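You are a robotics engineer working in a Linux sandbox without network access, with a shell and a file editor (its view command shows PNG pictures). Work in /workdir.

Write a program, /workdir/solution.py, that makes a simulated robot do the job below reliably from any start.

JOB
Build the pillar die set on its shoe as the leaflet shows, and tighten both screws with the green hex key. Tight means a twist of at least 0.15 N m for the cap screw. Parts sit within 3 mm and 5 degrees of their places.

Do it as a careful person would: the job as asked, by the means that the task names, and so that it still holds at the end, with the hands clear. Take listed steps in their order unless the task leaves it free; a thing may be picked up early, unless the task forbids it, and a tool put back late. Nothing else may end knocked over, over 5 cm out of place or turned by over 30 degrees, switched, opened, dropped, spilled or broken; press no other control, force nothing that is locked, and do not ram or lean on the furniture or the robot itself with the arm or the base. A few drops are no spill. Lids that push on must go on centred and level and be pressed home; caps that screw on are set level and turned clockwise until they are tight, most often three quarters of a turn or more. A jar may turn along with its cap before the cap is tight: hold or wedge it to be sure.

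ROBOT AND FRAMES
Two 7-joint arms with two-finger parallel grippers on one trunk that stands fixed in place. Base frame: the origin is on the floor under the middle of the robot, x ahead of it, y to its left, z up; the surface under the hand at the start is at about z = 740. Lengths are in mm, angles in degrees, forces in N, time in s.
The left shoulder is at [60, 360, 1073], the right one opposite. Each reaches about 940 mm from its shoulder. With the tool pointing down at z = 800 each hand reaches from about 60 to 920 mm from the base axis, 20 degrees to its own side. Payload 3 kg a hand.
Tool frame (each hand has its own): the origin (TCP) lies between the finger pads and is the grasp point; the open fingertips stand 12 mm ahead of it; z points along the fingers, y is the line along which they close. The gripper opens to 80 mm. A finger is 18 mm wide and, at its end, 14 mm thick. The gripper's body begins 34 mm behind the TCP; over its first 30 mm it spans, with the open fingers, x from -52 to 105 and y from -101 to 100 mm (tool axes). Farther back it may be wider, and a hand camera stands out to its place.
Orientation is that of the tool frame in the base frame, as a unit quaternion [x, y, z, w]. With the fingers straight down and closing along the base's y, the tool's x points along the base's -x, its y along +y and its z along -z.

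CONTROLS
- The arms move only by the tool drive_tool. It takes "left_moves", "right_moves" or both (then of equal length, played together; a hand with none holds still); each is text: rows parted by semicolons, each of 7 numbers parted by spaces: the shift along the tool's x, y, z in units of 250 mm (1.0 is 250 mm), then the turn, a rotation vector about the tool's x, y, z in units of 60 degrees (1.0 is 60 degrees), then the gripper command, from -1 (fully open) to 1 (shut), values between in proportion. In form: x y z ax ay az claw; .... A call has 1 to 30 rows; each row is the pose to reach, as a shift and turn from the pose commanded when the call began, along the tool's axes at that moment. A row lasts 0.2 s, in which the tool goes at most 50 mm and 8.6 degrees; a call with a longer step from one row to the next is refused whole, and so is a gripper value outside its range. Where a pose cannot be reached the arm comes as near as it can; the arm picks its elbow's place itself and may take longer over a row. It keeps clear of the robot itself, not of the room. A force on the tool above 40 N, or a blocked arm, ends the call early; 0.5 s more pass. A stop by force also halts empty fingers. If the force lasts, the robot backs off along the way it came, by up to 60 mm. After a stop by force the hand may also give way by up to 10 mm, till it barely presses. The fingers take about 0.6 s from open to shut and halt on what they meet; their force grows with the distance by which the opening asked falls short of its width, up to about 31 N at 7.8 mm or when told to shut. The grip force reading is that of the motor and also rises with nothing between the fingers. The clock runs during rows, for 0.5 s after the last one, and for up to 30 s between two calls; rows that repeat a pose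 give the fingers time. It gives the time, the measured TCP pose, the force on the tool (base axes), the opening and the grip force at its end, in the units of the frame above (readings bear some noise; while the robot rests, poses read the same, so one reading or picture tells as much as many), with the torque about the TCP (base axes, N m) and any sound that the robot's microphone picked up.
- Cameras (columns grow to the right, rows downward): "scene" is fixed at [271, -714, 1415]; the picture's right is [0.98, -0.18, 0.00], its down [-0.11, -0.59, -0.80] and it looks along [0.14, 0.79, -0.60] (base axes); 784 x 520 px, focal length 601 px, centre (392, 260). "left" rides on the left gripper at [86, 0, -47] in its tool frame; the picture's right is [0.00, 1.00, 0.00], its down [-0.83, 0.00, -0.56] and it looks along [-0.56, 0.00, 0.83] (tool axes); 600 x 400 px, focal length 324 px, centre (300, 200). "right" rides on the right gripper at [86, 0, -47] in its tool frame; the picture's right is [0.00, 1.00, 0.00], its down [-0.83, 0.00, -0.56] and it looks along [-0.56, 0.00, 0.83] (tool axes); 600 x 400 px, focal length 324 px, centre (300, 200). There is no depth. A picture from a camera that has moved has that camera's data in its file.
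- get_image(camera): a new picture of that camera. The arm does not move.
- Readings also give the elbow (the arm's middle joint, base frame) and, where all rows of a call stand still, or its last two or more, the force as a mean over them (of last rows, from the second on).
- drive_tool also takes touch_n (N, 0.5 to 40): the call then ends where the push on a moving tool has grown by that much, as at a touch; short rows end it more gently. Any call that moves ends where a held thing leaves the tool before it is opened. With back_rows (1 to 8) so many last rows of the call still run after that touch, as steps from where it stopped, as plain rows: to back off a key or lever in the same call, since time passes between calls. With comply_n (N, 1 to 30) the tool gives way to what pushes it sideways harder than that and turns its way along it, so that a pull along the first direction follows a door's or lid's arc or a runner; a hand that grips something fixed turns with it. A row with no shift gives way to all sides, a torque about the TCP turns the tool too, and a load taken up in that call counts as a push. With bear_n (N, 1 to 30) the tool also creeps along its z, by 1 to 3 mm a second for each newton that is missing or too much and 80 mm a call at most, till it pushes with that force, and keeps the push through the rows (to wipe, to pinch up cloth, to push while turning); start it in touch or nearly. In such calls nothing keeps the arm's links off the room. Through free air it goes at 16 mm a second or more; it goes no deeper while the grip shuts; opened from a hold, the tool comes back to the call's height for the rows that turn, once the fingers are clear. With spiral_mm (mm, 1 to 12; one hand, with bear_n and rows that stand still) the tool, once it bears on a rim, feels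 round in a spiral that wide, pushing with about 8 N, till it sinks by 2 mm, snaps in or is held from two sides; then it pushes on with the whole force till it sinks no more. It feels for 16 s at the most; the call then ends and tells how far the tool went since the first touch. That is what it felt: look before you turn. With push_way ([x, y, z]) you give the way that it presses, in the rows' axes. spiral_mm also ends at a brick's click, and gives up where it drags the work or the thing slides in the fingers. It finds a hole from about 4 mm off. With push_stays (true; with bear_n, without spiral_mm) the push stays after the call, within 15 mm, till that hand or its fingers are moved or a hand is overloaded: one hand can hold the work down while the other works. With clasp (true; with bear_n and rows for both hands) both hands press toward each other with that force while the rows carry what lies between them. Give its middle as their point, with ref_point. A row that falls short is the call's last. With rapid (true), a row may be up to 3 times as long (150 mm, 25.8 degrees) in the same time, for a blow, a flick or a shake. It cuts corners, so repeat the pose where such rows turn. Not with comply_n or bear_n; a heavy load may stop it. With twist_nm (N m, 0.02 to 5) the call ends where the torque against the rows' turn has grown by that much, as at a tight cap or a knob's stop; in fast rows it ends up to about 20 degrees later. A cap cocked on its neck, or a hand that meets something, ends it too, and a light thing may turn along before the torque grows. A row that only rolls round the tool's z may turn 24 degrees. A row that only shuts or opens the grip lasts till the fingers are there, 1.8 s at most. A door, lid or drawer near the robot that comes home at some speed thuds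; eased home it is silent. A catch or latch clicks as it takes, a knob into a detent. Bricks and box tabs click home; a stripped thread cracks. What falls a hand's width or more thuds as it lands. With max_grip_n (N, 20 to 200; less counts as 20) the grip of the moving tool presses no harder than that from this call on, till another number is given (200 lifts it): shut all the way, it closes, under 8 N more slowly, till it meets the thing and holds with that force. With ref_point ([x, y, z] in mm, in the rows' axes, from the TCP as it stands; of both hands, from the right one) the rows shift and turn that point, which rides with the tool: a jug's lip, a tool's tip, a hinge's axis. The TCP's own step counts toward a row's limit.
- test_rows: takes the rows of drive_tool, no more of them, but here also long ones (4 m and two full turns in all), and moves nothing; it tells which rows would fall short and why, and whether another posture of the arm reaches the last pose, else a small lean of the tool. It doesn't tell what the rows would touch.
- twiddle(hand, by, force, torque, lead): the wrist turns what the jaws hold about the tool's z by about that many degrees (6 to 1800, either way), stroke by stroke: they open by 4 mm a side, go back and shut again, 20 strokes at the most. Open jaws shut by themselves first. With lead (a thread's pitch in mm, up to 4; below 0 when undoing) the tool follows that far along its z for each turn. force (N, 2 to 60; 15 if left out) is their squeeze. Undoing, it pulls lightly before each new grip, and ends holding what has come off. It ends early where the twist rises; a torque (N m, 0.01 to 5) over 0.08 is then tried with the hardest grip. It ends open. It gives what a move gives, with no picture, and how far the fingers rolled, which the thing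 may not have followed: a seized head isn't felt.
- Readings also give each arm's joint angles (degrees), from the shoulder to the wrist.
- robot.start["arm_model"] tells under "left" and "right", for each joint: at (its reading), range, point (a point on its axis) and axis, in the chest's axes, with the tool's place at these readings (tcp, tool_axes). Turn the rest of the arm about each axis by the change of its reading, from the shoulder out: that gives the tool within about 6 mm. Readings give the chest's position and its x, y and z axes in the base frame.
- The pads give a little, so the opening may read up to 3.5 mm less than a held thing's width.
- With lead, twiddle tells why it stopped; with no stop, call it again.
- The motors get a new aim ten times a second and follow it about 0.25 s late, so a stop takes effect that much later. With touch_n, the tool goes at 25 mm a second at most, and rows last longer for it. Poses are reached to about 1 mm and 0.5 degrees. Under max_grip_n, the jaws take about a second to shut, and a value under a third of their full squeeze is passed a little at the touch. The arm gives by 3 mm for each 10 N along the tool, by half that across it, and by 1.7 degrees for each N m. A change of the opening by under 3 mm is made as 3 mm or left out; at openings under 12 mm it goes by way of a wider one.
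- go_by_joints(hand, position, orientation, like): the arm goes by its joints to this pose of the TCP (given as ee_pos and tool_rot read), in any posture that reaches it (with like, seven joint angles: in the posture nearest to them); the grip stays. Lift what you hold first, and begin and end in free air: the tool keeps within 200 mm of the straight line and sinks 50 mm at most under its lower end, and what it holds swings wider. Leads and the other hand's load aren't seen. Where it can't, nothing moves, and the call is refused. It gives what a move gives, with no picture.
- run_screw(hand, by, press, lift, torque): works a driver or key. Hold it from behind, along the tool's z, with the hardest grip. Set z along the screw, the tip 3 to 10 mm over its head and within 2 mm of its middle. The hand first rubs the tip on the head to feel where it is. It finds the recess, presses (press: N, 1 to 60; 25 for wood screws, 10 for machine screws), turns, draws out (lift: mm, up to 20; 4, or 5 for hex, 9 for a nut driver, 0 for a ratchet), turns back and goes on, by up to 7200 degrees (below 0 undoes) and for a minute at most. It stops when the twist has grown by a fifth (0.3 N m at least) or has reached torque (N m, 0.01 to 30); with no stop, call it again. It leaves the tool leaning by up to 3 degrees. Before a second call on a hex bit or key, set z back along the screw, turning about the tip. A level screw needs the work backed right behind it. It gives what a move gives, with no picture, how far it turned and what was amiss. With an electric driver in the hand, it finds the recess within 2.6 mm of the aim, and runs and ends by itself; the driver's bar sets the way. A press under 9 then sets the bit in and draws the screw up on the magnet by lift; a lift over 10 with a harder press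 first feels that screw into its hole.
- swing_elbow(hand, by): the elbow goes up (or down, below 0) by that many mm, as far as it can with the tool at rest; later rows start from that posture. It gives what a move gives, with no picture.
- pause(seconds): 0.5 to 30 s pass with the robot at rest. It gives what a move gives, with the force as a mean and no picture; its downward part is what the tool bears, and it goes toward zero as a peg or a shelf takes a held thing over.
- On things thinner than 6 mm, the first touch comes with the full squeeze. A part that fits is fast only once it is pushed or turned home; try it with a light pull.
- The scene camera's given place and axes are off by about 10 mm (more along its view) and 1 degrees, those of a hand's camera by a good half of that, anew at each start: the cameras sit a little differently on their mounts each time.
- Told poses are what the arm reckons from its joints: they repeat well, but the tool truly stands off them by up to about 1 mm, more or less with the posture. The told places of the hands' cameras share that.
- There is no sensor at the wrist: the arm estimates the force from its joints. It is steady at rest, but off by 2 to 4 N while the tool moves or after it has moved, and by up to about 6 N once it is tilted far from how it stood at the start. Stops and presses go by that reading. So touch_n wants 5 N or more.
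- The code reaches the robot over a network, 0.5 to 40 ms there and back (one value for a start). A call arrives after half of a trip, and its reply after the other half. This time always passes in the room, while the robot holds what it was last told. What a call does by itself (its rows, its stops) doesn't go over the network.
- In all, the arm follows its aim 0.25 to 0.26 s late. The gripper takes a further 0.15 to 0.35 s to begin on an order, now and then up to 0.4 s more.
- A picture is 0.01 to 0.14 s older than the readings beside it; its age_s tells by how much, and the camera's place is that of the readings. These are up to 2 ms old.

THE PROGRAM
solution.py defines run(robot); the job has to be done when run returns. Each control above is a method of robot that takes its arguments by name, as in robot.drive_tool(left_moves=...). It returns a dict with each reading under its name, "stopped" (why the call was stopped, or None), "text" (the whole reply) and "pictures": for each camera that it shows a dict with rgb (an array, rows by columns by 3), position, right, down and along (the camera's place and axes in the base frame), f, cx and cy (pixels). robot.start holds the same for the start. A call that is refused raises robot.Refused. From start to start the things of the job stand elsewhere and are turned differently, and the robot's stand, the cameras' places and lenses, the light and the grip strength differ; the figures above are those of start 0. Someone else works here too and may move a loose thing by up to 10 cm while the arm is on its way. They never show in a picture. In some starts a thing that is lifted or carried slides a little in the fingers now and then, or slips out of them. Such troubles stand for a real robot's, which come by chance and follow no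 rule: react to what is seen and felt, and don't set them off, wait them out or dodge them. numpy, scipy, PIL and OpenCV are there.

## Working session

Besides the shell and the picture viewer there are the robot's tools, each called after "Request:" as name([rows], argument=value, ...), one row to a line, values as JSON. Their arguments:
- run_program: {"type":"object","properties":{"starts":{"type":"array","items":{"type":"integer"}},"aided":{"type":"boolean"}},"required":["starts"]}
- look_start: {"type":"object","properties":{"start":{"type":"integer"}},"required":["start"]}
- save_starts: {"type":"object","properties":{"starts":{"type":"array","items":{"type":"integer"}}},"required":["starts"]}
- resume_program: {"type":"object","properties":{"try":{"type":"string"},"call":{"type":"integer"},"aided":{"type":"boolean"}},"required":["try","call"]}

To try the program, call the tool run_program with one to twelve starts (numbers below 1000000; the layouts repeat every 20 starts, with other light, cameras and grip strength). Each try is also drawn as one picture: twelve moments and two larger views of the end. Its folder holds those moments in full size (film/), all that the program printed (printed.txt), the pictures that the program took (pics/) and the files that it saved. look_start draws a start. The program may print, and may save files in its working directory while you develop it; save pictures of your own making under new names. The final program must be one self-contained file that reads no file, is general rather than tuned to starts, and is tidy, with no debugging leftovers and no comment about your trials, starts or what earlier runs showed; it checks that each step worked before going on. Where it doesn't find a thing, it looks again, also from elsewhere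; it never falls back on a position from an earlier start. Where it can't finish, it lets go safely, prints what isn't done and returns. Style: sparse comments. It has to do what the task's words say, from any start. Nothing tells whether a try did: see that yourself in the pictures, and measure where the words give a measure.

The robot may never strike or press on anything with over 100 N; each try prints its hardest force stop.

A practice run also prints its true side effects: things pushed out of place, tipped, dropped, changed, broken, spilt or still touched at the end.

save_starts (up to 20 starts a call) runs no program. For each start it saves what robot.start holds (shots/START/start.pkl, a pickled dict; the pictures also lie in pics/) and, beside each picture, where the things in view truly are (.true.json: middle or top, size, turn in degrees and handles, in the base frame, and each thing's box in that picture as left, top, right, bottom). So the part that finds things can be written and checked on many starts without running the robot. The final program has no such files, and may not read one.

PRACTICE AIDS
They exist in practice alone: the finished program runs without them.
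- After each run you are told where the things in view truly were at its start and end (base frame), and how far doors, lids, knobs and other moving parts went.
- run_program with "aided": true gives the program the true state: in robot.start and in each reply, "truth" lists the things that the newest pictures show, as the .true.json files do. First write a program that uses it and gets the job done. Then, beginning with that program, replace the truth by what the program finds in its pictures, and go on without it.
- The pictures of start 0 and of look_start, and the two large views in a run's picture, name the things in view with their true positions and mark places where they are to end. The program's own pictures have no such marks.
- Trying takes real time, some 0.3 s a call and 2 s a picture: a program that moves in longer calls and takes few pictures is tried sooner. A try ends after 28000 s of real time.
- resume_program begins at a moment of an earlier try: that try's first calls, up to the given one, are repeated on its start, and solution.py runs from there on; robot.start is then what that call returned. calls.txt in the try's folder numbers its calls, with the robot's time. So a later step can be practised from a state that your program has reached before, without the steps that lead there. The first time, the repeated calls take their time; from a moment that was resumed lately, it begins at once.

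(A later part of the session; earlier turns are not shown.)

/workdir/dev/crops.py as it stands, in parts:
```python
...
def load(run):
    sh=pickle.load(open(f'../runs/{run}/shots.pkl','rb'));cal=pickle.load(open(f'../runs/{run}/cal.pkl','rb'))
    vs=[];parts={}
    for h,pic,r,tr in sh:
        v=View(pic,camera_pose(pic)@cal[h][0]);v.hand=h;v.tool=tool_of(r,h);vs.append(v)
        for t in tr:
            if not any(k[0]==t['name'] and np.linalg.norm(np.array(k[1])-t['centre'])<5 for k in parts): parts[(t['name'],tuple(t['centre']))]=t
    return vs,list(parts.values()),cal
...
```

```bash
cd /workdir; ls; ls dev dev/src runs; wc -l dev/src/*; cat dev/src/00_head.py dev/src/10_shapes.py dev/src/12_bench.py
```

```text
dev
pics
runs
shots
solution.py
start0
dev:
cal1.py
crops.py
geo1.py
geo2.py
geo3.py
geofit.py
lib.py
mini.py
mont.py
src

dev/src:
00_head.py
10_shapes.py
12_bench.py
20_view.py
30_kin.py

runs:
002_start0
003_start0
004_start0
005_start9
006_start20
006_start21
006_start23
006_start26
006_start28
006_start29
007_start0
   82 dev/src/00_head.py
  123 dev/src/10_shapes.py
   19 dev/src/12_bench.py
  125 dev/src/20_view.py
   93 dev/src/30_kin.py
  442 total
"""Builds the pillar die set on its shoe and tightens both cap screws with the hex key."""
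import itertools
from dataclasses import dataclass

import cv2
import numpy as np
from scipy.optimize import least_squares
from scipy.spatial.transform import Rotation

X, Y, Z = np.eye(3)


# ---------------------------------------------------------------- poses (4 x 4, mm and degrees)

def pose(p=(0, 0, 0), R=np.eye(3)):
    T = np.eye(4)
    T[:3, :3], T[:3, 3] = R, p
    return T


def turn(axis, degrees):
    return pose(R=Rotation.from_rotvec(unit(axis) * degrees, degrees=True).as_matrix())


def unit(v):
    v = np.asarray(v, float)
    return v / np.maximum(np.linalg.norm(v, axis=-1, keepdims=True), 1e-12)


def inv(T):
    return pose(-T[:3, :3].T @ T[:3, 3], T[:3, :3].T)


def apply(T, points):
    return np.asarray(points, float) @ T[:3, :3].T + T[:3, 3]


def shifted(T, d):
    return pose(T[:3, 3] + d, T[:3, :3])


def nudged(T, twist):
    """T shifted by twist[:3] and turned about its own origin by twist[3:] (radians, outer axes)."""
    return pose(T[:3, 3] + twist[:3], Rotation.from_rotvec(twist[3:]).as_matrix() @ T[:3, :3])


def twist_between(A, B):
    return np.r_[B[:3, 3] - A[:3, 3], Rotation.from_matrix(B[:3, :3] @ A[:3, :3].T).as_rotvec()]


def gap(A, B):
    d = twist_between(A, B)
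    return np.linalg.norm(d[:3]), np.degrees(np.linalg.norm(d[3:]))


def angle(a, b):
    return np.degrees(np.arccos(np.clip(unit(a) @ unit(b), -1, 1)))


def swing(a, b):
    """The smallest turn that takes direction a to direction b."""
    axis = np.cross(a, b)
    if np.linalg.norm(axis) < 1e-9:
        axis = np.cross(a, X if abs(unit(a)[0]) < 0.9 else Y)
    return turn(axis, angle(a, b))


def heading(v):
    return np.degrees(np.arctan2(v[1], v[0]))


def cross(a, b):
    return np.stack([a[..., 1] * b[..., 2] - a[..., 2] * b[..., 1], a[..., 2] * b[..., 0] - a[..., 0] * b[..., 2],
                     a[..., 0] * b[..., 1] - a[..., 1] * b[..., 0]], -1)


def dot(a, b):
    return np.einsum('...i,...i', a, b)


DOWN = turn(Y, 180)


# ---------------------------------------------------------------- shapes

@dataclass
class Solid:
    """A block, or an upright rod where round. Holes are (x, y, radius) and run along z."""
    centre: np.ndarray
    half: np.ndarray
    round: bool
    colour: str
    holes: tuple
    bevel: float
    sink: float

    def distance(self, p):
        q = np.abs(p - self.centre)
        if self.round:
            a, b = np.hypot(q[..., 0], q[..., 1]) - self.half[0], q[..., 2] - self.half[2]
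            return np.hypot(np.maximum(a, 0), np.maximum(b, 0)) + np.minimum(np.maximum(a, b), 0)
        q -= self.half
        return np.linalg.norm(np.maximum(q, 0), axis=-1) + np.minimum(q.max(-1), 0)

    def span(self, eye, rays, grow=0.0):
        """Where eye + t * ray enters and leaves the solid; it misses where enter > leave."""
        o, half = eye - self.centre, self.half + grow
        rays = np.where(np.abs(rays) < 1e-9, 1e-9, rays)
        a, b = (-half - o) / rays, (half - o) / rays
        enter, leave = np.minimum(a, b).max(-1), np.maximum(a, b).min(-1)
        if self.round:
            aa = rays[..., 0] ** 2 + rays[..., 1] ** 2
            mid = -(rays[..., 0] * o[0] + rays[..., 1] * o[1]) / aa
            square = mid ** 2 - (o[0] ** 2 + o[1] ** 2 - half[0] ** 2) / aa
            root = np.sqrt(np.maximum(square, 0))
            enter, leave = np.maximum(enter, mid - root), np.where(square > 0, np.minimum(leave, mid + root), -np.inf)
        return enter, leave

    def edges(self, step):
        """Rows of point, tangent, the two face normals and the bevel (below 0 for a hole's rim)."""
        rows = []

        def ring(x, y, r, z, up, sign, bevel):
            a = np.linspace(0, 2 * np.pi, max(12, int(2 * np.pi * r / step)), endpoint=False)
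            out = np.c_[np.cos(a), np.sin(a), 0 * a]
            rows.append(np.c_[r * out + [x, y, z], cross(Z, out), np.tile(up * Z, (len(a), 1)), sign * out, 0 * a + bevel])

        for up in (-1, 1):
            z = self.centre[2] + up * self.half[2]
            if self.round:
                ring(*self.centre[:2], self.half[0], z, up, 1, self.bevel)
            for x, y, r in self.holes:
                ring(x, y, r, z - up * self.sink, up, -1, -1)
        for k, s, t in itertools.product(range(0 if self.round else 3), (-1, 1), (-1, 1)):
            along, n1, n2 = np.eye(3)[k], s * np.eye(3)[k - 1], t * np.eye(3)[k - 2]
            n = max(2, int(2 * self.half[k] / step))
            offsets = ((np.arange(n) + 0.5) / n * 2 - 1) * max(self.half[k] - 1, 1)
            points = self.centre + (n1 + n2) * self.half + np.outer(offsets, along)
            rows.append(np.c_[points, np.tile(np.r_[along, n1, n2, self.bevel], (n, 1))])
        return np.vstack(rows)

    def corners(self):
        if self.round:
            a = np.linspace(0, 2 * np.pi, 24, endpoint=False)
            return self.centre + self.half * np.vstack([np.c_[np.cos(a), np.sin(a), 0 * a + s] for s in (-1, 1)])
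        return self.centre + self.half * np.array(list(itertools.product((-1, 1), repeat=3)))


def block(size_x, size_y, z0, z1, colour='', at=(0, 0), holes=(), bevel=0.5, sink=0.0):
    return Solid(np.array([*at, (z0 + z1) / 2]), np.array([size_x, size_y, z1 - z0]) / 2, False, colour, holes, bevel, sink)


def rod(diameter, z0, z1, colour='', at=(0, 0), bore=0, bevel=1.0, sink=0.0):
    holes = ((*at, bore / 2),) if bore else ()
    return Solid(np.array([*at, (z0 + z1) / 2]), np.array([diameter, diameter, z1 - z0]) / 2, True, colour, holes, bevel, sink)


class Shape:
    def __init__(self, *solids, step=2.0):
        self.solids, self.step = solids, step
        rows = [s.edges(step) for s in solids]
        for i, row in enumerate(rows):
            outside = row[:, :3] + np.where(row[:, 12:] < 0, 0.3 + solids[i].sink, 0.3) * row[:, 6:9] + 0.3 * row[:, 9:12]
            keep = np.ones(len(row), bool)
            for other in solids[:i] + solids[i + 1:]:
                keep &= other.distance(outside) > 0
            rows[i] = row[keep]
        self.edges = np.vstack(rows)
        self.corners = np.vstack([s.corners() for s in solids])
        self.radius = np.linalg.norm(self.corners, axis=1).max()

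    def distance(self, points):
        return np.min([s.distance(points) for s in self.solids], axis=0)

    def hides(self, eye, points, grow=-0.4):
        hidden = np.zeros(len(points), bool)
        for s in self.solids:
            enter, leave = s.span(eye, points - eye, grow if grow > 0 else min(grow, -0.45 * s.bevel))
            hidden |= (enter < leave) & (enter < 1) & (leave > 0)
        return hidden

    def outline(self, eye):
        """Edge points seen from eye, their tangents, outward normals and kinds (0 contour, 1 crease, 2 hole)."""
        P, T, n1, n2, bevel = np.split(self.edges, [3, 6, 9, 12], axis=1)
        view = unit(eye - P)
        f1, f2, hole = dot(n1, view), dot(n2, view), bevel[:, 0] < 0
        seen = np.where(hole, f1 > 0.25, (f1 > 0) | (f2 > 0))
        crease = (f1 > 0) & (f2 > 0)
        normal = unit(np.where(crease[:, None], n1 + n2, np.abs(f2)[:, None] * n1 + np.abs(f1)[:, None] * n2))
        normal[hole] = n2[hole]
        P = P + np.maximum(bevel, 0) * (normal - n1 - n2)
        parts = [(P[seen], T[seen], normal[seen], np.where(hole, 2, crease.astype(int))[seen])]
        for s in self.solids:
            d = (eye - s.centre) * [1, 1, 0]
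            reach, r = np.linalg.norm(d), s.half[0]
            if s.round and reach > 1.3 * r:
                n = max(2, int(2 * s.half[2] / self.step))
                heights = np.outer(((np.arange(n) + 0.5) / n * 2 - 1) * max(s.half[2] - s.bevel, 0.5), Z)
                for side in (-1, 1):
                    out = (d * r + side * cross(Z, d) * np.sqrt(reach ** 2 - r ** 2)) / reach ** 2
                    parts.append((s.centre + r * out + heights, np.tile(Z, (n, 1)), np.tile(out, (n, 1)), np.zeros(n, int)))
        P, T, normal, kind = (np.concatenate(c) for c in zip(*parts))
        seen = ~self.hides(eye, P + 2.0 * (kind == 2)[:, None] * unit(eye - P))
        return P[seen], T[seen], normal[seen], kind[seen]


# The bench frame lies in the middle of the board's top, x toward the racks.
TABLE = -12.0
SHOE_AT, SHOE_TOP = (-25.0, 0.0), 22.0
RACK_X, RACK_TOP = 102.0, 14.0
DOWEL_Y, PILLAR_Y, KEY_Y = 27.0, 64.0, -262.0


def pair(distance, radius):
    return (0, distance, radius), (0, -distance, radius)


BOARD = Shape(block(260, 580, TABLE, 0),
              block(30.5, 152, 0, RACK_TOP, at=(RACK_X, 205)),
              block(30.5, 168, 0, RACK_TOP, at=(RACK_X, -195),
                    holes=((RACK_X, -125, 6.1), (RACK_X, -167, 3.6), (RACK_X, -205, 3.6))),
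              block(24, 24, RACK_TOP, 34.3, at=(RACK_X, KEY_Y)), step=4)
SHOE = Shape(block(91.6, 172, 0, SHOE_TOP, holes=((0, 0, 7.3), *pair(DOWEL_Y, 5.8), *pair(PILLAR_Y, 8.9))))
```

```bash
cd /workdir; cat dev/src/20_view.py dev/src/30_kin.py dev/lib.py dev/mini.py
```

```text
# ---------------------------------------------------------------- pictures and edge fitting

def camera_pose(picture):
    R = Rotation.from_matrix(np.array([picture['right'], picture['down'], picture['along']]).T).as_matrix()
    return pose(picture['position'], R)


class View:
    """A picture, its camera's pose, and the posed shapes that stand in its way."""

    def __init__(self, picture, camera, screens=()):
        self.rgb = np.asarray(picture['rgb'], np.float32)
        self.f, self.centre = picture['f'], np.array([picture['cx'], picture['cy']]) - 0.5
        self.size = np.array(self.rgb.shape[1::-1])
        self.camera, self.screens = camera, list(screens)
        smooth = cv2.GaussianBlur(self.rgb, (0, 0), 0.6)
        level = cv2.GaussianBlur(self.rgb.mean(2), (0, 0), 5)[..., None] + 25
        self.slopes = [cv2.Sobel(smooth, cv2.CV_32F, *d) / (8 * level) for d in ((1, 0), (0, 1))]

    @property
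    def eye(self):
        return self.camera[:3, 3]

    def project(self, points):
        q = (points - self.eye) @ self.camera[:3, :3]
        depth = np.maximum(q[..., 2], 1e-3)
        return q[..., :2] / depth[..., None] * self.f + self.centre, depth

    def rays(self, uv):
        d = (np.asarray(uv, float) - self.centre) / self.f
        return np.concatenate([d, np.ones(d.shape[:-1] + (1,))], -1) @ self.camera[:3, :3].T

    def on_level(self, uv, z):
        rays = self.rays(uv)
        return self.eye + rays * ((z - self.eye[2]) / np.minimum(rays[..., 2:], -1e-3))

    def shows(self, points, others=(), margin=3):
        uv, depth = self.project(points)
        seen = (depth > 20) & ((uv > margin) & (uv < self.size - 1 - margin)).all(-1)
        middle = points.mean(0) if len(points) else self.eye
        spread = np.linalg.norm(points - middle, axis=1).max() if len(points) else 0
        sight = middle - self.eye
        for shape, T, grow in [(*s, 2.0) for s in self.screens] + [(*o, -0.4) for o in others]:
            along = np.clip((T[:3, 3] - self.eye) @ sight / max(sight @ sight, 1e-9), 0, 1)
            if np.linalg.norm(self.eye + along * sight - T[:3, 3]) < shape.radius + spread + 3:
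                back = inv(T)
                seen &= ~shape.hides(apply(back, self.eye), apply(back, points), grow)
        return seen

    def sample(self, image, uv):
        uv = np.asarray(uv, np.float32)
        return cv2.remap(image, uv if uv.ndim == 3 else uv[None], None, cv2.INTER_LINEAR,
                         borderMode=cv2.BORDER_REPLICATE).reshape(uv.shape[:-1] + image.shape[2:])

    def strength(self, uv, normal):
        """How strong an edge with that normal is at uv (points by offsets by 2)."""
        gx, gy = (self.sample(g, uv) for g in self.slopes)
        nx, ny = normal[:, :1, None], normal[:, 1:, None]
        across, along = gx * nx + gy * ny, gy * nx - gx * ny
        return np.maximum(np.sqrt(dot(across, across)) - 0.5 * np.sqrt(dot(along, along)), 0)

    def trace(self, shape, T, others=()):
        """A posed shape's visible edges: points, pixels, pixel normals, pixels per mm along them, kinds."""
        P, tangent, outward, kind = shape.outline(apply(inv(T), self.eye))
        P = apply(T, P)
        seen = self.shows(P, others)
        P, tangent, outward, kind = P[seen], tangent[seen] @ T[:3, :3].T, outward[seen] @ T[:3, :3].T, kind[seen]
        uv, depth = self.project(P)
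        R = self.camera[:3, :3]
        J = (self.f * R.T[:2] - (uv - self.centre)[..., None] * R.T[2]) / depth[:, None, None]
        normal = unit(np.einsum('nij,nj->ni', J, tangent)[:, ::-1] * [1, -1])
        lever = np.einsum('ni,nij->nj', normal, J)
        sign = np.where(dot(lever, outward) < 0, -1, 1)[:, None]
        return P, uv, normal * sign, lever * sign, kind

    def match(self, shape, T, reach, others=()):
        """For each visible edge point: its twist Jacobian, the pixels to the picture's edge, a weight."""
        P, uv, normal, lever, kind = self.trace(shape, T, others)
        if len(P) < 4:
            return np.zeros((0, 6)), np.zeros(0), np.zeros(0)
        steps = np.arange(-np.ceil(reach) - 1, np.ceil(reach) + 2)
        s = self.strength(uv[:, None] + steps[:, None] * normal[:, None], normal)
        left, mid, right = s[:, :-2], s[:, 1:-1], s[:, 2:]
        worth = np.where((mid >= left) & (mid > right), mid / (mid + 0.1), 0) * np.exp(-(steps[1:-1] / reach) ** 2)
        best, each = worth.argmax(1), np.arange(len(P))
        left, mid, right = left[each, best], mid[each, best], right[each, best]
        miss = steps[1:-1][best] + 0.5 * (right - left) / np.maximum(2 * mid - left - right, 1e-9)
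        weight = np.where(worth[each, best] > 0, np.clip((mid - 0.012) / 0.06, 0, 1), 0) * np.where(kind == 1, 0.4, 1)
        return np.c_[lever, cross(P - T[:3, 3], lever)], np.where(weight > 0, miss, 0), weight


def stiffness(mm, degrees):
    return np.diag(np.r_[np.broadcast_to(mm, 3), np.radians(np.broadcast_to(degrees, 3))] ** -2.0)


def fit(shape, T, views, prior, others=(), reaches=(5, 4, 3, 2, 2, 2), home=None):
    """Moves T onto the views' edges, held to home by the prior. Gives the pose and what the views tell of it."""
    home = T if home is None else home
    for reach in reaches:
        H, g = np.zeros((6, 6)), np.zeros(6)
        matches = [v.match(shape, T, reach, others) for v in views]
        step = np.zeros(6)
        for _ in range(3):
            H, g = np.zeros((6, 6)), np.zeros(6)
            for J, miss, weight in matches:
                w = weight / (1 + ((miss - J @ step) / (0.3 * reach)) ** 2)
                H, g = H + J.T @ (J * w[:, None]), g + J.T @ (w * miss)
            step = np.linalg.solve(H + prior, g - prior @ twist_between(home, T))
        T = nudged(T, step)
    return T, H


def slide(shape, T, view, reach, others=()):
    """T shifted across the view, by up to reach pixels, to where its edges fit best."""
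    P, uv, normal, _, _ = view.trace(shape, T, others)
    if len(P) < 4:
        return T
    some = slice(None, None, 1 + len(P) // 250)
    grid = np.linspace(-reach, reach, 2 * int(reach / 1.5) + 1)
    shifts = np.stack(np.meshgrid(grid, grid), -1).reshape(-1, 2)
    s = view.strength(uv[some, None] + shifts, normal[some])
    du, dv = shifts[(s / (s + 0.06)).mean(0).argmax()]
    return shifted(T, view.camera[:3, :3] @ [du, dv, 0] * view.project(P.mean(0))[1] / view.f)


# ---------------------------------------------------------------- kinematics

def spin(axis, q):
    K = np.cross(np.eye(3), axis)
    q = np.asarray(q)[..., None, None]
    return np.eye(3) + np.sin(q) * K + (1 - np.cos(q)) * (K @ K)


def times(R, v):
    return np.einsum('...ij,...j->...i', R, v)


def one_axis(axis, p, q):
    return np.arctan2(dot(cross(p, q), axis), dot(p, q) - dot(p, axis) * dot(q, axis))


def two_axes(a, b, p, q, branch):
    """Angles about a and b, b first, that take p to q; nan where there are none."""
    c = a @ b
    u, v = (c * dot(p, b) - dot(q, a)) / (c * c - 1), (c * dot(q, a) - dot(p, b)) / (c * c - 1)
    square = (dot(p, p) - u * u - v * v - 2 * u * v * c) / (1 - c * c)
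    w = branch * np.sqrt(np.where(square >= 0, square, np.nan))
    middle = u[..., None] * a + v[..., None] * b + w[..., None] * np.cross(a, b)
    return one_axis(a, middle, q), one_axis(b, p, middle)


class Linkage:
    """One arm's joints in the base frame, with balls that cover its links."""

    def __init__(self, model, chest):
        self.rest = np.array(model['at'])
        self.low, self.high = np.array(model['range']).T
        self.points = apply(chest, model['point'])
        self.axes = unit(model['axis']) @ chest[:3, :3].T
        self.tool = chest @ pose(model['tcp'], Rotation.from_matrix(np.array(model['tool_axes']).T).as_matrix())
        shoulder, elbow, wrist = self.points[[0, 3, 4]]
        balls = [(2, shoulder + t * (self.points[2] - shoulder), 75) for t in (0, 0.4, 0.8)] + [(3, elbow, 95)]
        balls += [(4, wrist + t * self.axes[4] * np.sign((elbow - wrist) @ self.axes[4]), 68) for t in (100, 190, 280)]
        balls += [(5, wrist + t * self.axes[5], r) for t, r in ((-70, 60), (0, 62), (70, 60))]
        balls += [(6, apply(self.tool, [0, 0, -z]), r) for z, r in ((135, 52), (200, 55), (255, 52))]
        balls += [(7, apply(self.tool, p), r) for p, r in (((0, -70, -70), 48), ((0, 70, -70), 48), ((0, 0, -60), 56),
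                                                           ((92, 0, -66), 26), ((0, -48, -8), 26), ((0, 48, -8), 26))]
        self.ball_link, self.ball_at, self.ball_radius = (np.array(c) for c in zip(*balls))

    def frames(self, q):
        q = np.radians(np.asarray(q, float) - self.rest)
        R, t = np.broadcast_to(np.eye(3), q.shape[:-1] + (3, 3)), np.zeros(q.shape[:-1] + (3,))
        out = [(R, t)]
        for i in range(7):
            S = spin(self.axes[i], q[..., i])
            R, t = R @ S, t + times(R, self.points[i] - S @ self.points[i])
            out.append((R, t))
        return out

    def tool_poses(self, q):
        R, t = self.frames(q)[7]
        T = np.tile(np.eye(4), t.shape[:-1] + (1, 1))
        T[..., :3, :3], T[..., :3, 3] = R, t
        return T @ self.tool

    def balls(self, q):
        frames = self.frames(q)
        return np.stack([frames[k][0] @ p + frames[k][1] for k, p in zip(self.ball_link, self.ball_at)], -2)

    def postures(self, T):
        """A sample of all the joint angles that put the tool at T."""
        a, (shoulder, elbow, wrist, hand) = self.axes, self.points[[0, 3, 4, 6]]
        q7 = np.radians(np.repeat(np.arange(self.low[6] + 3, self.high[6] - 2, 2.5), 4) - self.rest[6])
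        flip_wrist, flip_shoulder = np.resize([1, 1, -1, -1], len(q7)), np.resize([1, -1], len(q7))
        whole, back = T @ inv(self.tool), spin(a[6], -q7)
        R, t = whole[:3, :3] @ back, apply(whole, hand - back @ hand)
        u, v = wrist - elbow, shoulder - elbow
        u, v = u - (u @ a[3]) * a[3], v - (v @ a[3]) * a[3]
        reach = R @ wrist + t - shoulder
        cosine = (u @ u + v @ v - dot(reach, reach)) / (2 * np.linalg.norm(u) * np.linalg.norm(v))
        folded = one_axis(a[3], u, v)
        q4 = folded - np.sign(folded) * np.arccos(np.where(np.abs(cosine) <= 1, cosine, np.nan))
        q5, q6 = two_axes(a[4], a[5], times(R.transpose(0, 2, 1), shoulder - t) - wrist,
                          spin(a[3], -q4) @ (shoulder - elbow) + elbow - wrist, flip_wrist)
        upper = R @ (spin(a[3], q4) @ spin(a[4], q5) @ spin(a[5], q6)).transpose(0, 2, 1)
        q1, q2 = two_axes(a[0], a[1], np.tile(a[2], (len(q7), 1)), upper @ a[2], flip_shoulder)
        q3 = one_axis(a[2], a[1], (spin(a[1], -q2) @ spin(a[0], -q1) @ upper) @ a[1])
        q = (np.degrees(np.c_[q1, q2, q3, q4, q5, q6, q7]) + self.rest - self.low) % 360 + self.low
        return q[(q <= self.high).all(1)]

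    def strain(self, q):
        """Grows as joints near their ends, the arm straightens or the elbow leaves its place."""
        room = np.minimum(q - self.low, self.high - q)
        room[..., 3] = np.minimum(room[..., 3] * 2.5, q[..., 3] - 35)
        ends = (np.maximum(30 - room, 0) ** 2).sum(-1) / 300 + 100 * (room.min(-1) < 6)
        return ends + (q[..., 2] / 60) ** 2 + (q[..., 0] / 100) ** 2 + (q[..., 4] / 130) ** 2

import glob,os,pickle,json,sys,time
_d=os.path.dirname(os.path.abspath(__file__))
exec(compile(''.join(open(f).read() for f in sorted(glob.glob(_d+'/src/*.py'))),'all','exec'))
def tool_of(r,h): return pose(r[h+'_ee_pos'],Rotation.from_quat(r[h+'_tool_rot']).as_matrix())
def draw(view,things,scale=2,crop=None,others=(),rot=True):
    im=cv2.resize(view.rgb.astype('u1'),None,fx=scale,fy=scale,interpolation=cv2.INTER_CUBIC)
    for sh,T in things:
        P,uv,n,l,k=view.trace(sh,T,others)
        for u,kk in zip(uv,k):
            cv2.circle(im,tuple(np.round(((u+0.5)*scale-0.5)*16).astype(int)),10,[(0,255,0),(255,0,255),(255,255,0)][kk],-1,cv2.LINE_AA,4)
    if crop is not None:
        c,r=crop;c=(np.array(c)*scale).astype(int);r=int(r*scale)
        im=cv2.copyMakeBorder(im,r,r,r,r,cv2.BORDER_CONSTANT);c=np.clip(c,0,np.array(im.shape[1::-1])-2*r)
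        im=im[c[1]:c[1]+2*r,c[0]:c[0]+2*r]
    return np.ascontiguousarray(im[::-1,::-1]) if rot else im
def sheet(ims,cols,out='/tmp/m.png'):
    h=max(i.shape[0] for i in ims);w=max(i.shape[1] for i in ims)
    W=np.zeros((h*((len(ims)+cols-1)//cols),w*cols,3),'u1')
    for k,i in enumerate(ims): W[k//cols*h:k//cols*h+i.shape[0],k%cols*w:k%cols*w+i.shape[1]]=i
    cv2.imwrite(out,W[...,::-1])
def label(im,t,y=14):
    cv2.putText(im,t,(3,y),0,.45,(0,0,0),3);cv2.putText(im,t,(3,y),0,.45,(255,255,255),1);return im
np.set_printoptions(precision=2,suppress=True,linewidth=200)
import numpy as np, time, pickle
from scipy.spatial.transform import Rotation as Rot
DOWN = Rot.from_quat([0, 1, 0, 0])
def E(seq, a): return Rot.from_euler(seq, a, degrees=True)
class Mini:
    def __init__(s, robot):
        s.robot = robot; s.r = robot.start; s.shots = []
        s.cmd = {h: s.pose(h) for h in ('left', 'right')}; s.g = {'left': -1, 'right': -1}
    def pose(s, h):
        return np.array(s.r[h+'_ee_pos']), Rot.from_quat(s.r[h+'_tool_rot'])
    def move(s, h, p, R, g=None, hold=1, step=45, quiet=False, **kw):
        if g is not None: s.g[h] = g
        p = np.array(p, float); p0, R0 = s.cmd[h]
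        d = R0.inv().apply(p-p0); w = (R0.inv()*R).as_rotvec(degrees=True)
        n = int(max(1, np.ceil(np.linalg.norm(d)/step), np.ceil(np.linalg.norm(w)/8)))
        rows = ['%f %f %f %f %f %f %f' % (*(d*k/n/250), *(w*k/n/60), s.g[h]) for k in list(range(1, n+1))+[n]*hold]
        t = time.time()
        r = s.r = s.robot.drive_tool(**{h+'_moves': ';'.join(rows)}, **kw)
        pm, Rm = s.pose(h)
        s.cmd[h] = (p, R) if not r['stopped'] and np.linalg.norm(pm-p) < 5 else (pm, Rm)
        if not quiet:
            print(h, round(time.time()-t, 1), r['t'], 'at', pm, 'err', np.round(pm-p, 1), np.round((Rm*R.inv()).as_rotvec(degrees=True), 2), 'F', r[h+'_force'], 'T', r[h+'_wrist_torque'], 'w', r[h+'_width'], 'q', r[h+'_joint angles'], r['stopped'] or '')
        return r
    def shot(s, h):
        r = s.robot.get_image(camera=h)
        s.shots.append((h, r['pictures'][h], {k: v for k, v in s.r.items() if k != 'pictures'}, r.get('truth')))
    def look(s, h, tgt, dist, pitch=0, yaw=0, roll=0):
        R = E('z', yaw)*E('y', pitch)*E('x', roll)*DOWN
        c = np.array(tgt)-dist*R.apply([-0.56, 0, 0.83])
        s.move(h, c-R.apply([86, 0, -47]), R); s.shot(h)
    def save(s): pickle.dump(s.shots, open('shots.pkl', 'wb'))
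```

View /workdir/start0/pics/000_scene.png

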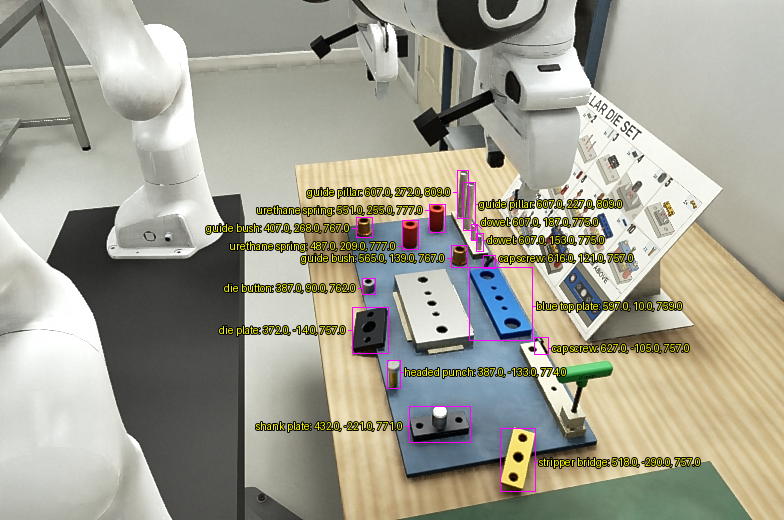

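```bash
cd /workdir; python3 - <<'E'
import json,glob
print(open(glob.glob('shots/0/pics/*scene*.true.json')[0]).read()[:3000] if glob.glob('shots/0/pics/*scene*.true.json') else glob.glob('shots/0/*'))
E
ls shots/0 shots/0/pics; cat dev/cal1.py dev/crops.py; cat dev/mont.py; ls runs/006_start20/pics | head -80
```

```text
{"time_s": 0.0, "things": [{"name": "guide pillar", "centre": [607.0, 272.0, 809.0], "size": [16.0, 16.0, 112.0], "yaw": -90.0, "tilt": 0, "foot_top_z": [753.0, 865.0], "box": [457, 170, 468, 218]}, {"name": "dowel", "centre": [607.0, 187.0, 775.0], "size": [10.0, 10.0, 45.0], "yaw": -90.0, "tilt": 0, "foot_top_z": [753.0, 798.0], "box": [471, 224, 477, 240]}, {"name": "urethane spring", "centre": [551.0, 255.0, 777.0], "size": [30.0, 30.0, 50.0], "yaw": -169.0, "tilt": 0, "foot_top_z": [752.0, 802.0], "box": [429, 204, 445, 232]}, {"name": "guide bush", "centre": [407.0, 268.0, 767.0], "size": [31.0, 31.0, 30.0], "yaw": -123.0, "tilt": 0, "foot_top_z": [752.0, 782.0], "box": [356, 217, 372, 237]}, {"name": "guide pillar", "centre": [607.0, 227.0, 809.0], "size": [16.0, 16.0, 112.0], "yaw": -90.0, "tilt": 0, "foot_top_z": [753.0, 865.0], "box": [463, 182, 475, 230]}, {"name": "dowel", "centre": [607.0, 153.0, 775.0], "size": [10.0, 10.0, 45.0], "yaw": -90.0, "tilt": 0, "foot_top_z": [753.0, 798.0], "box": [476, 233, 483, 251]}, {"name": "urethane spring", "centre": [487.0, 209.0, 777.0], "size": [30.0, 30.0, 50.0], "yaw": 63.0, "tilt": 0, "foot_top_z": [752.0, 802.0], "box": [402, 220, 418, 249]}, {"name": "guide bush", "centre": [565.0, 139.0, 767.0], "size": [31.0, 31.0, 30.0], "yaw": -100.0, "tilt": 0, "foot_top_z": [752.0, 782.0], "box": [451, 245, 467, 267]}, {"name": "die plate", "centre": [372.0, -14.0, 757.0], "size": [78.0, 52.0, 12.0], "yaw":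 -104.0, "tilt": 20, "foot_top_z": [740.0, 775.0], "box": [352, 307, 388, 353]}, {"name": "die button", "centre": [387.0, 90.0, 762.0], "size": [22.0, 22.0, 20.0], "yaw": 75.0, "tilt": 0, "foot_top_z": [752.0, 772.0], "box": [362, 278, 375, 294]}, {"name": "stripper bridge", "centre": [518.0, -290.0, 757.0], "size": [76.0, 28.0, 18.0], "yaw": 58.0, "tilt": 13, "foot_top_z": [740.0, 774.0], "box": [500, 428, 535, 491]}, {"name": "blue top plate", "centre": [597.0, 10.0, 759.0], "size": [168.0, 52.0, 14.0], "yaw": -90.0, "tilt": 0, "foot_top_z": [752.0, 766.0], "box": [469, 267, 532, 340]}, {"name": "headed punch", "centre": [387.0, -133.0, 774.0], "size": [18.0, 18.0, 45.0], "yaw": -57.0, "tilt": 0, "foot_top_z": [752.0, 797.0], "box": [387, 360, 400, 388]}, {"name": "shank plate", "centre": [432.0, -221.0, 771.0], "size": [76.0, 30.0, 38.0], "yaw": -1.0, "tilt": 0, "foot_top_z": [752.0, 790.0], "box": [409, 406, 470, 442]}, {"name": "cap screw", "centre": [616.0, 121.0, 757.0], "size": [13.0, 13.0, 28.0], "yaw": -75.0, "tilt": 81, "foot_top_z": [747.0, 767.0], "box": [483, 255, 495, 268]}, {"name": "cap screw", "centre": [627.0, -105.0, 757.0], "size": [13.0, 13.0, 28.0], "yaw": -142.0, "tilt": 81, "foot_top_z": [747.0, 767.0], "box": [534, 337, 548, 354]}]}
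shots/0:
pics
start.pkl

shots/0/pics:
000_left.json
000_left.png
000_left.true.json
000_right.json
000_right.png
000_right.true.json
000_scene.json
000_scene.png
000_scene.true.json
from lib import *
from geo1 import model,P0
P0.update(bx=259.6,by=579.7,sx=91.5,sy=172,rd=5.8,rp=8.9,rc=7.3,lx=30.7,ly=152.2,lc=205,lh=14,rx=30.7,ry=168.2,rcy=-195,rh=14,h1=-125,h2=-167,h3=-205,r1=6.1,r2=3.6,kx=23.9,kh=34.3,qrp=12.9,qrs=4.35,qrc=6.6)
M=model(P0)
def calib(run,o,n=7,verbose=True):
    sh=pickle.load(open(f'../runs/{run}/shots.pkl','rb'))
    B=pose((*o,752));out={}
    for h in('left','right'):
        L=[]
        for hh,pic,r,_ in [s for s in sh if s[0]==h][:n]:
            v=View(pic,camera_pose(pic))
            T=slide(M,B,v,20)
            T,H=fit(M,T,[v],stiffness(20,3),reaches=(10,8,6,5,4,3,3,2,2))
            L.append((v.camera,T,H))
        def res(x,raw=False):
            C=nudged(np.eye(4),x[:6]);Bx=nudged(B,np.r_[x[6:9],0,0,x[9]]);r=[]
            for cam,T,H in L:
                d=twist_between(Bx,cam@C@inv(cam)@T)
                W=np.linalg.inv(np.linalg.inv(H+1e-9*np.eye(6))+np.linalg.inv(stiffness(.3,.05)))
                r.append(d*[1,1,1,57.3,57.3,57.3] if raw else np.linalg.cholesky(W).T@d)
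            return np.array(r) if raw else np.r_[np.ravel(r),x[8]/ZS]
        ZS=5
        s=least_squares(res,np.zeros(10),x_scale=[1,1,1,.01,.01,.01,1,1,1,.01])
        x=s.x;sd=np.sqrt(np.diag(np.linalg.inv(s.jac.T@s.jac)))
        if verbose:print(run,h,'mount',x[:6]*[1,1,1,57.3,57.3,57.3],'board',x[6:]*[1,1,1,57.3],'sd',sd[[0,1,2,6,7,8]],'rms',np.sqrt((res(x,True)**2).mean(0)))
        ZS=.01;x=least_squares(res,np.zeros(10),x_scale=[1,1,1,.01,.01,.01,1,1,1,.01]).x
        out[h]=nudged(np.eye(4),x[:6]),nudged(B,np.r_[x[6:9],0,0,x[9]])
    return sh,out
RUNS={'006_start20':(505,10),'006_start21':(555,60),'006_start23':(605,10),'006_start26':(455,-40),'006_start28':(455,10),'006_start29':(505,60)}
if __name__=='__main__':
    for run,o in RUNS.items(): 
        sh,out=calib(run,o);pickle.dump(out,open(f'../runs/{run}/cal.pkl','wb'))
from lib import *
from cal1 import RUNS
def load(run):
    sh=pickle.load(open(f'../runs/{run}/shots.pkl','rb'));cal=pickle.load(open(f'../runs/{run}/cal.pkl','rb'))
    vs=[];parts={}
    for h,pic,r,tr in sh:
        v=View(pic,camera_pose(pic)@cal[h][0]);v.hand=h;v.tool=tool_of(r,h);vs.append(v)
        for t in tr:
            if not any(k[0]==t['name'] and np.linalg.norm(np.array(k[1])-t['centre'])<5 for k in parts): parts[(t['name'],tuple(t['centre']))]=t
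    return vs,list(parts.values()),cal
def crop(v,c,r,size=240):
    uv,d=v.project(np.array(c,float));rp=r*v.f/d
    im=draw(v,[],size/2/rp,(uv,rp));return cv2.resize(im,(size,size))
if __name__=='__main__':
    ims={}
    for run in RUNS:
        vs,parts,cal=load(run)
        for t in parts:
            c=np.array(t['centre'])
            ok=[v for v in vs if v.shows(c[None],margin=40)[0] and v.project(c)[0][1]<290]
            ok.sort(key=lambda v:v.project(c)[1])
            for v in ok[:2]: ims.setdefault(t['name'],[]).append((t['tilt'],label(crop(v,c,max(t['size'])*.65+4),f"{run[-2:]} T{t['tilt']}")))
    out=[]
    for n,k in (('stripper bridge',8),('shank plate',8),('cap screw',8),('headed punch',4),('guide bush',4),('die button',4),('urethane spring',2),('die plate',2)):
        L=sorted(ims[n],key=lambda a:-a[0]);idx=np.linspace(0,len(L)-1,k).astype(int) if n in('cap screw','shank plate') else range(k)
        out+=[L[i][1] for i in idx]
    sheet(out,8)
import sys,glob
from PIL import Image, ImageDraw
def mont(files,out,cols=3,rot=True,scale=1.0):
    ims=[Image.open(f).convert('RGB') for f in files]
    w=int(600*scale);h=int(400*scale)
    W=Image.new('RGB',(w*cols,h*((len(ims)+cols-1)//cols)))
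    for i,(im,f) in enumerate(zip(ims,files)):
        if rot and 'scene' not in f: im=im.rotate(180)
        im=im.resize((w,h),Image.LANCZOS)
        ImageDraw.Draw(im).text((3,3),f.split('/')[-1],fill=(255,0,255))
        W.paste(im,((i%cols)*w,(i//cols)*h))
    W.save(out)
if __name__=='__main__':
    d=sys.argv[1]; a=int(sys.argv[2]); b=int(sys.argv[3])
    fs=sorted(f for f in glob.glob(d+'/pics/*.png') if not f.split('/')[-1].startswith('000'))
    print(len(fs))
    mont(fs[a:b],sys.argv[4] if len(sys.argv)>4 else '/tmp/m.png',cols=int(sys.argv[5]) if len(sys.argv)>5 else 3, scale=float(sys.argv[6]) if len(sys.argv)>6 else 1)
000_left.json
000_left.png
000_right.json
000_right.png
000_scene.json
000_scene.png
003_left.json
003_left.png
006_left.json
006_left.png
008_left.json
008_left.png
011_left.json
011_left.png
013_left.json
013_left.png
015_left.json
015_left.png
018_left.json
018_left.png
020_left.json
020_left.png
022_left.json
022_left.png
024_left.json
024_left.png
027_left.json
027_left.png
029_left.json
029_left.png
031_left.json
031_left.png
036_right.json
036_right.png
039_right.json
039_right.png
041_right.json
041_right.png
044_right.json
044_right.png
046_right.json
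046_right.png
048_right.json
048_right.png
051_right.json
051_right.png
053_right.json
053_right.png
055_right.json
055_right.png
058_right.json
058_right.png
060_right.json
060_right.png
062_right.json
062_right.png
```

```bash
cd /workdir; python3 - <<'E'
import json,glob,numpy as np
for s in range(20):
    f=glob.glob(f'shots/{s}/pics/*scene*.true.json')[0]
    t=json.load(open(f))
    L=t if isinstance(t,list) else t.get('things',t)
    if s==0: print(type(t), L[0] if isinstance(L,list) else list(L)[:5])
E
cat dev/geo3.py | head -80
```

```text
<class 'dict'> {'name': 'guide pillar', 'centre': [607.0, 272.0, 809.0], 'size': [16.0, 16.0, 112.0], 'yaw': -90.0, 'tilt': 0, 'foot_top_z': [753.0, 865.0], 'box': [457, 170, 468, 218]}
from geofit import *
from crops import *
from geo1 import model,P0
G=lambda p:type('G',(),p)
A=abs
def bridge(p):
    g=G(p);return Shape(block(g.w,g.l,9-g.t,9,holes=((0,0,g.rc),*pair(27,g.r)),sink=g.k,bevel=A(g.b)),*[rod(g.f,-9,9-g.t,at=(0,s*27),bore=2*g.r,bevel=A(g.b2),sink=g.k) for s in(-1,1)],step=1.5)
def shank(p):
    g=G(p);return Shape(block(g.w,g.l,-19,-19+g.t,holes=pair(27,g.r),sink=g.k),rod(g.d,-19+g.t,19,bevel=A(g.b)),step=1.5)
def screw(p):
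    g=G(p);return Shape(rod(g.D,14-g.h,14,bevel=A(g.b)),rod(g.d,-14,14-g.h,bevel=A(g.b2)),step=1)
def punch(p):
    g=G(p);return Shape(rod(g.D,22.5-g.h,22.5,bevel=A(g.b)),rod(g.d,-22.5,22.5-g.h,bevel=A(g.b2)),step=1)
def bush(p):
    g=G(p);return Shape(rod(g.D,-15,-15+g.h,bore=g.i,bevel=A(g.b),sink=g.k),rod(g.d,-15+g.h,15,bore=g.i,bevel=A(g.b2),sink=g.k),step=1.5)
def tube(L):
    def f(p):
        g=G(p);return Shape(rod(g.D,-L/2,L/2,bore=g.i,bevel=A(g.b),sink=g.k),step=1.5)
    return f
def die(p):
    g=G(p);return Shape(block(g.w,g.l,-6,6,holes=((0,0,g.rc),*pair(27,g.r)),sink=g.k,bevel=A(g.b)),step=1.5)
MODELS={'stripper bridge':(bridge,dict(w=28,l=76,t=6.5,rc=6.3,r=5.3,f=20,k=.6,b=.4,b2=.8)),
'shank plate':(shank,dict(w=30,l=76,t=14,r=4.8,d=20,b=1.5,k=.3)),
'cap screw':(screw,dict(D=13,h=8,d=7.5,b=1,b2=1.5)),
'headed punch':(punch,dict(D=18,h=7,d=11.5,b=1,b2=1)),
'guide bush':(bush,dict(D=31,h=5,i=17,d=24,b=1,b2=1,k=.8)),
'die button':(tube(20),dict(D=22,i=12.5,b=1,k=.8)),'urethane spring':(tube(50),dict(D=30,i=17,b=2,k=1)),
'die plate':(die,dict(w=52,l=78,rc=12,r=6,k=.2,b=.5))}
def escore(M,T,vs):
    s=n=0
    for v in vs:
        J,m,w=v.match(M,T,2);s+=(w*np.exp(-m**2)).sum();n+=len(m)
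    return s/max(n,1)
data={r:load(r) for r in RUNS}
ims=[]
for name,(f,p) in MODELS.items():
    M=f(p);groups=[]
    for run,(vs,parts,cal) in data.items():
        for t in parts:
            if t['name']!=name: continue
            c=np.array(t['centre'])+(cal['left'][1][:3,3]-[*RUNS[run],752])
            ok=[v for v in vs if v.shows(c[None],margin=25)[0] and v.project(c)[0][1]<290 and v.project(c)[1]<380]
            ok.sort(key=lambda v:v.project(c)[1])
            ok=[v for v in ok if v.hand==ok[0].hand][:4]
            if len(ok)<2: continue
            hy=[]
            for a in range(0,360,15) if t['tilt'] not in(0,180) else [0]:
                R=(turn([np.cos(np.radians(a)),np.sin(np.radians(a)),0],t['tilt'])@turn(Z,t['yaw']+90 if t['tilt']!=180 else -t['yaw']+90))
                for R in ([R] if t['tilt']<45 or name!='stripper bridge' else [turn(Z,t['yaw']+90+s)@turn(Y,t['tilt']) for s in(0,180)]):
                    T,_=fit(M,shifted(R,c),ok,stiffness(2,10),reaches=(4,3,2));hy.append((escore(M,T,ok),T))
                if t['tilt']>45 and name=='stripper bridge': break
            s,T=max(hy,key=lambda a:a[0])
            if s>.3: groups.append([ok,T,()])
    print(name,len(groups))
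    p=geofit(f,p,list(p),groups,(3,3,2,2,2,2),prior=stiffness(2,5))
    M=f(p)
    print('   z',[round(g[1][2,3],1) for g in groups],'tilt',[round(angle(g[1][:3,2],Z),1) for g in groups])
    for ok,T,_ in groups[:4]:
        v=ok[0];uv,d=v.project(T[:3,3]);rp=(M.radius+5)*v.f/d
        ims.append(cv2.resize(draw(v,[(M,T)],120/rp,(uv,rp)),(240,240)))
sheet(ims,8)
```

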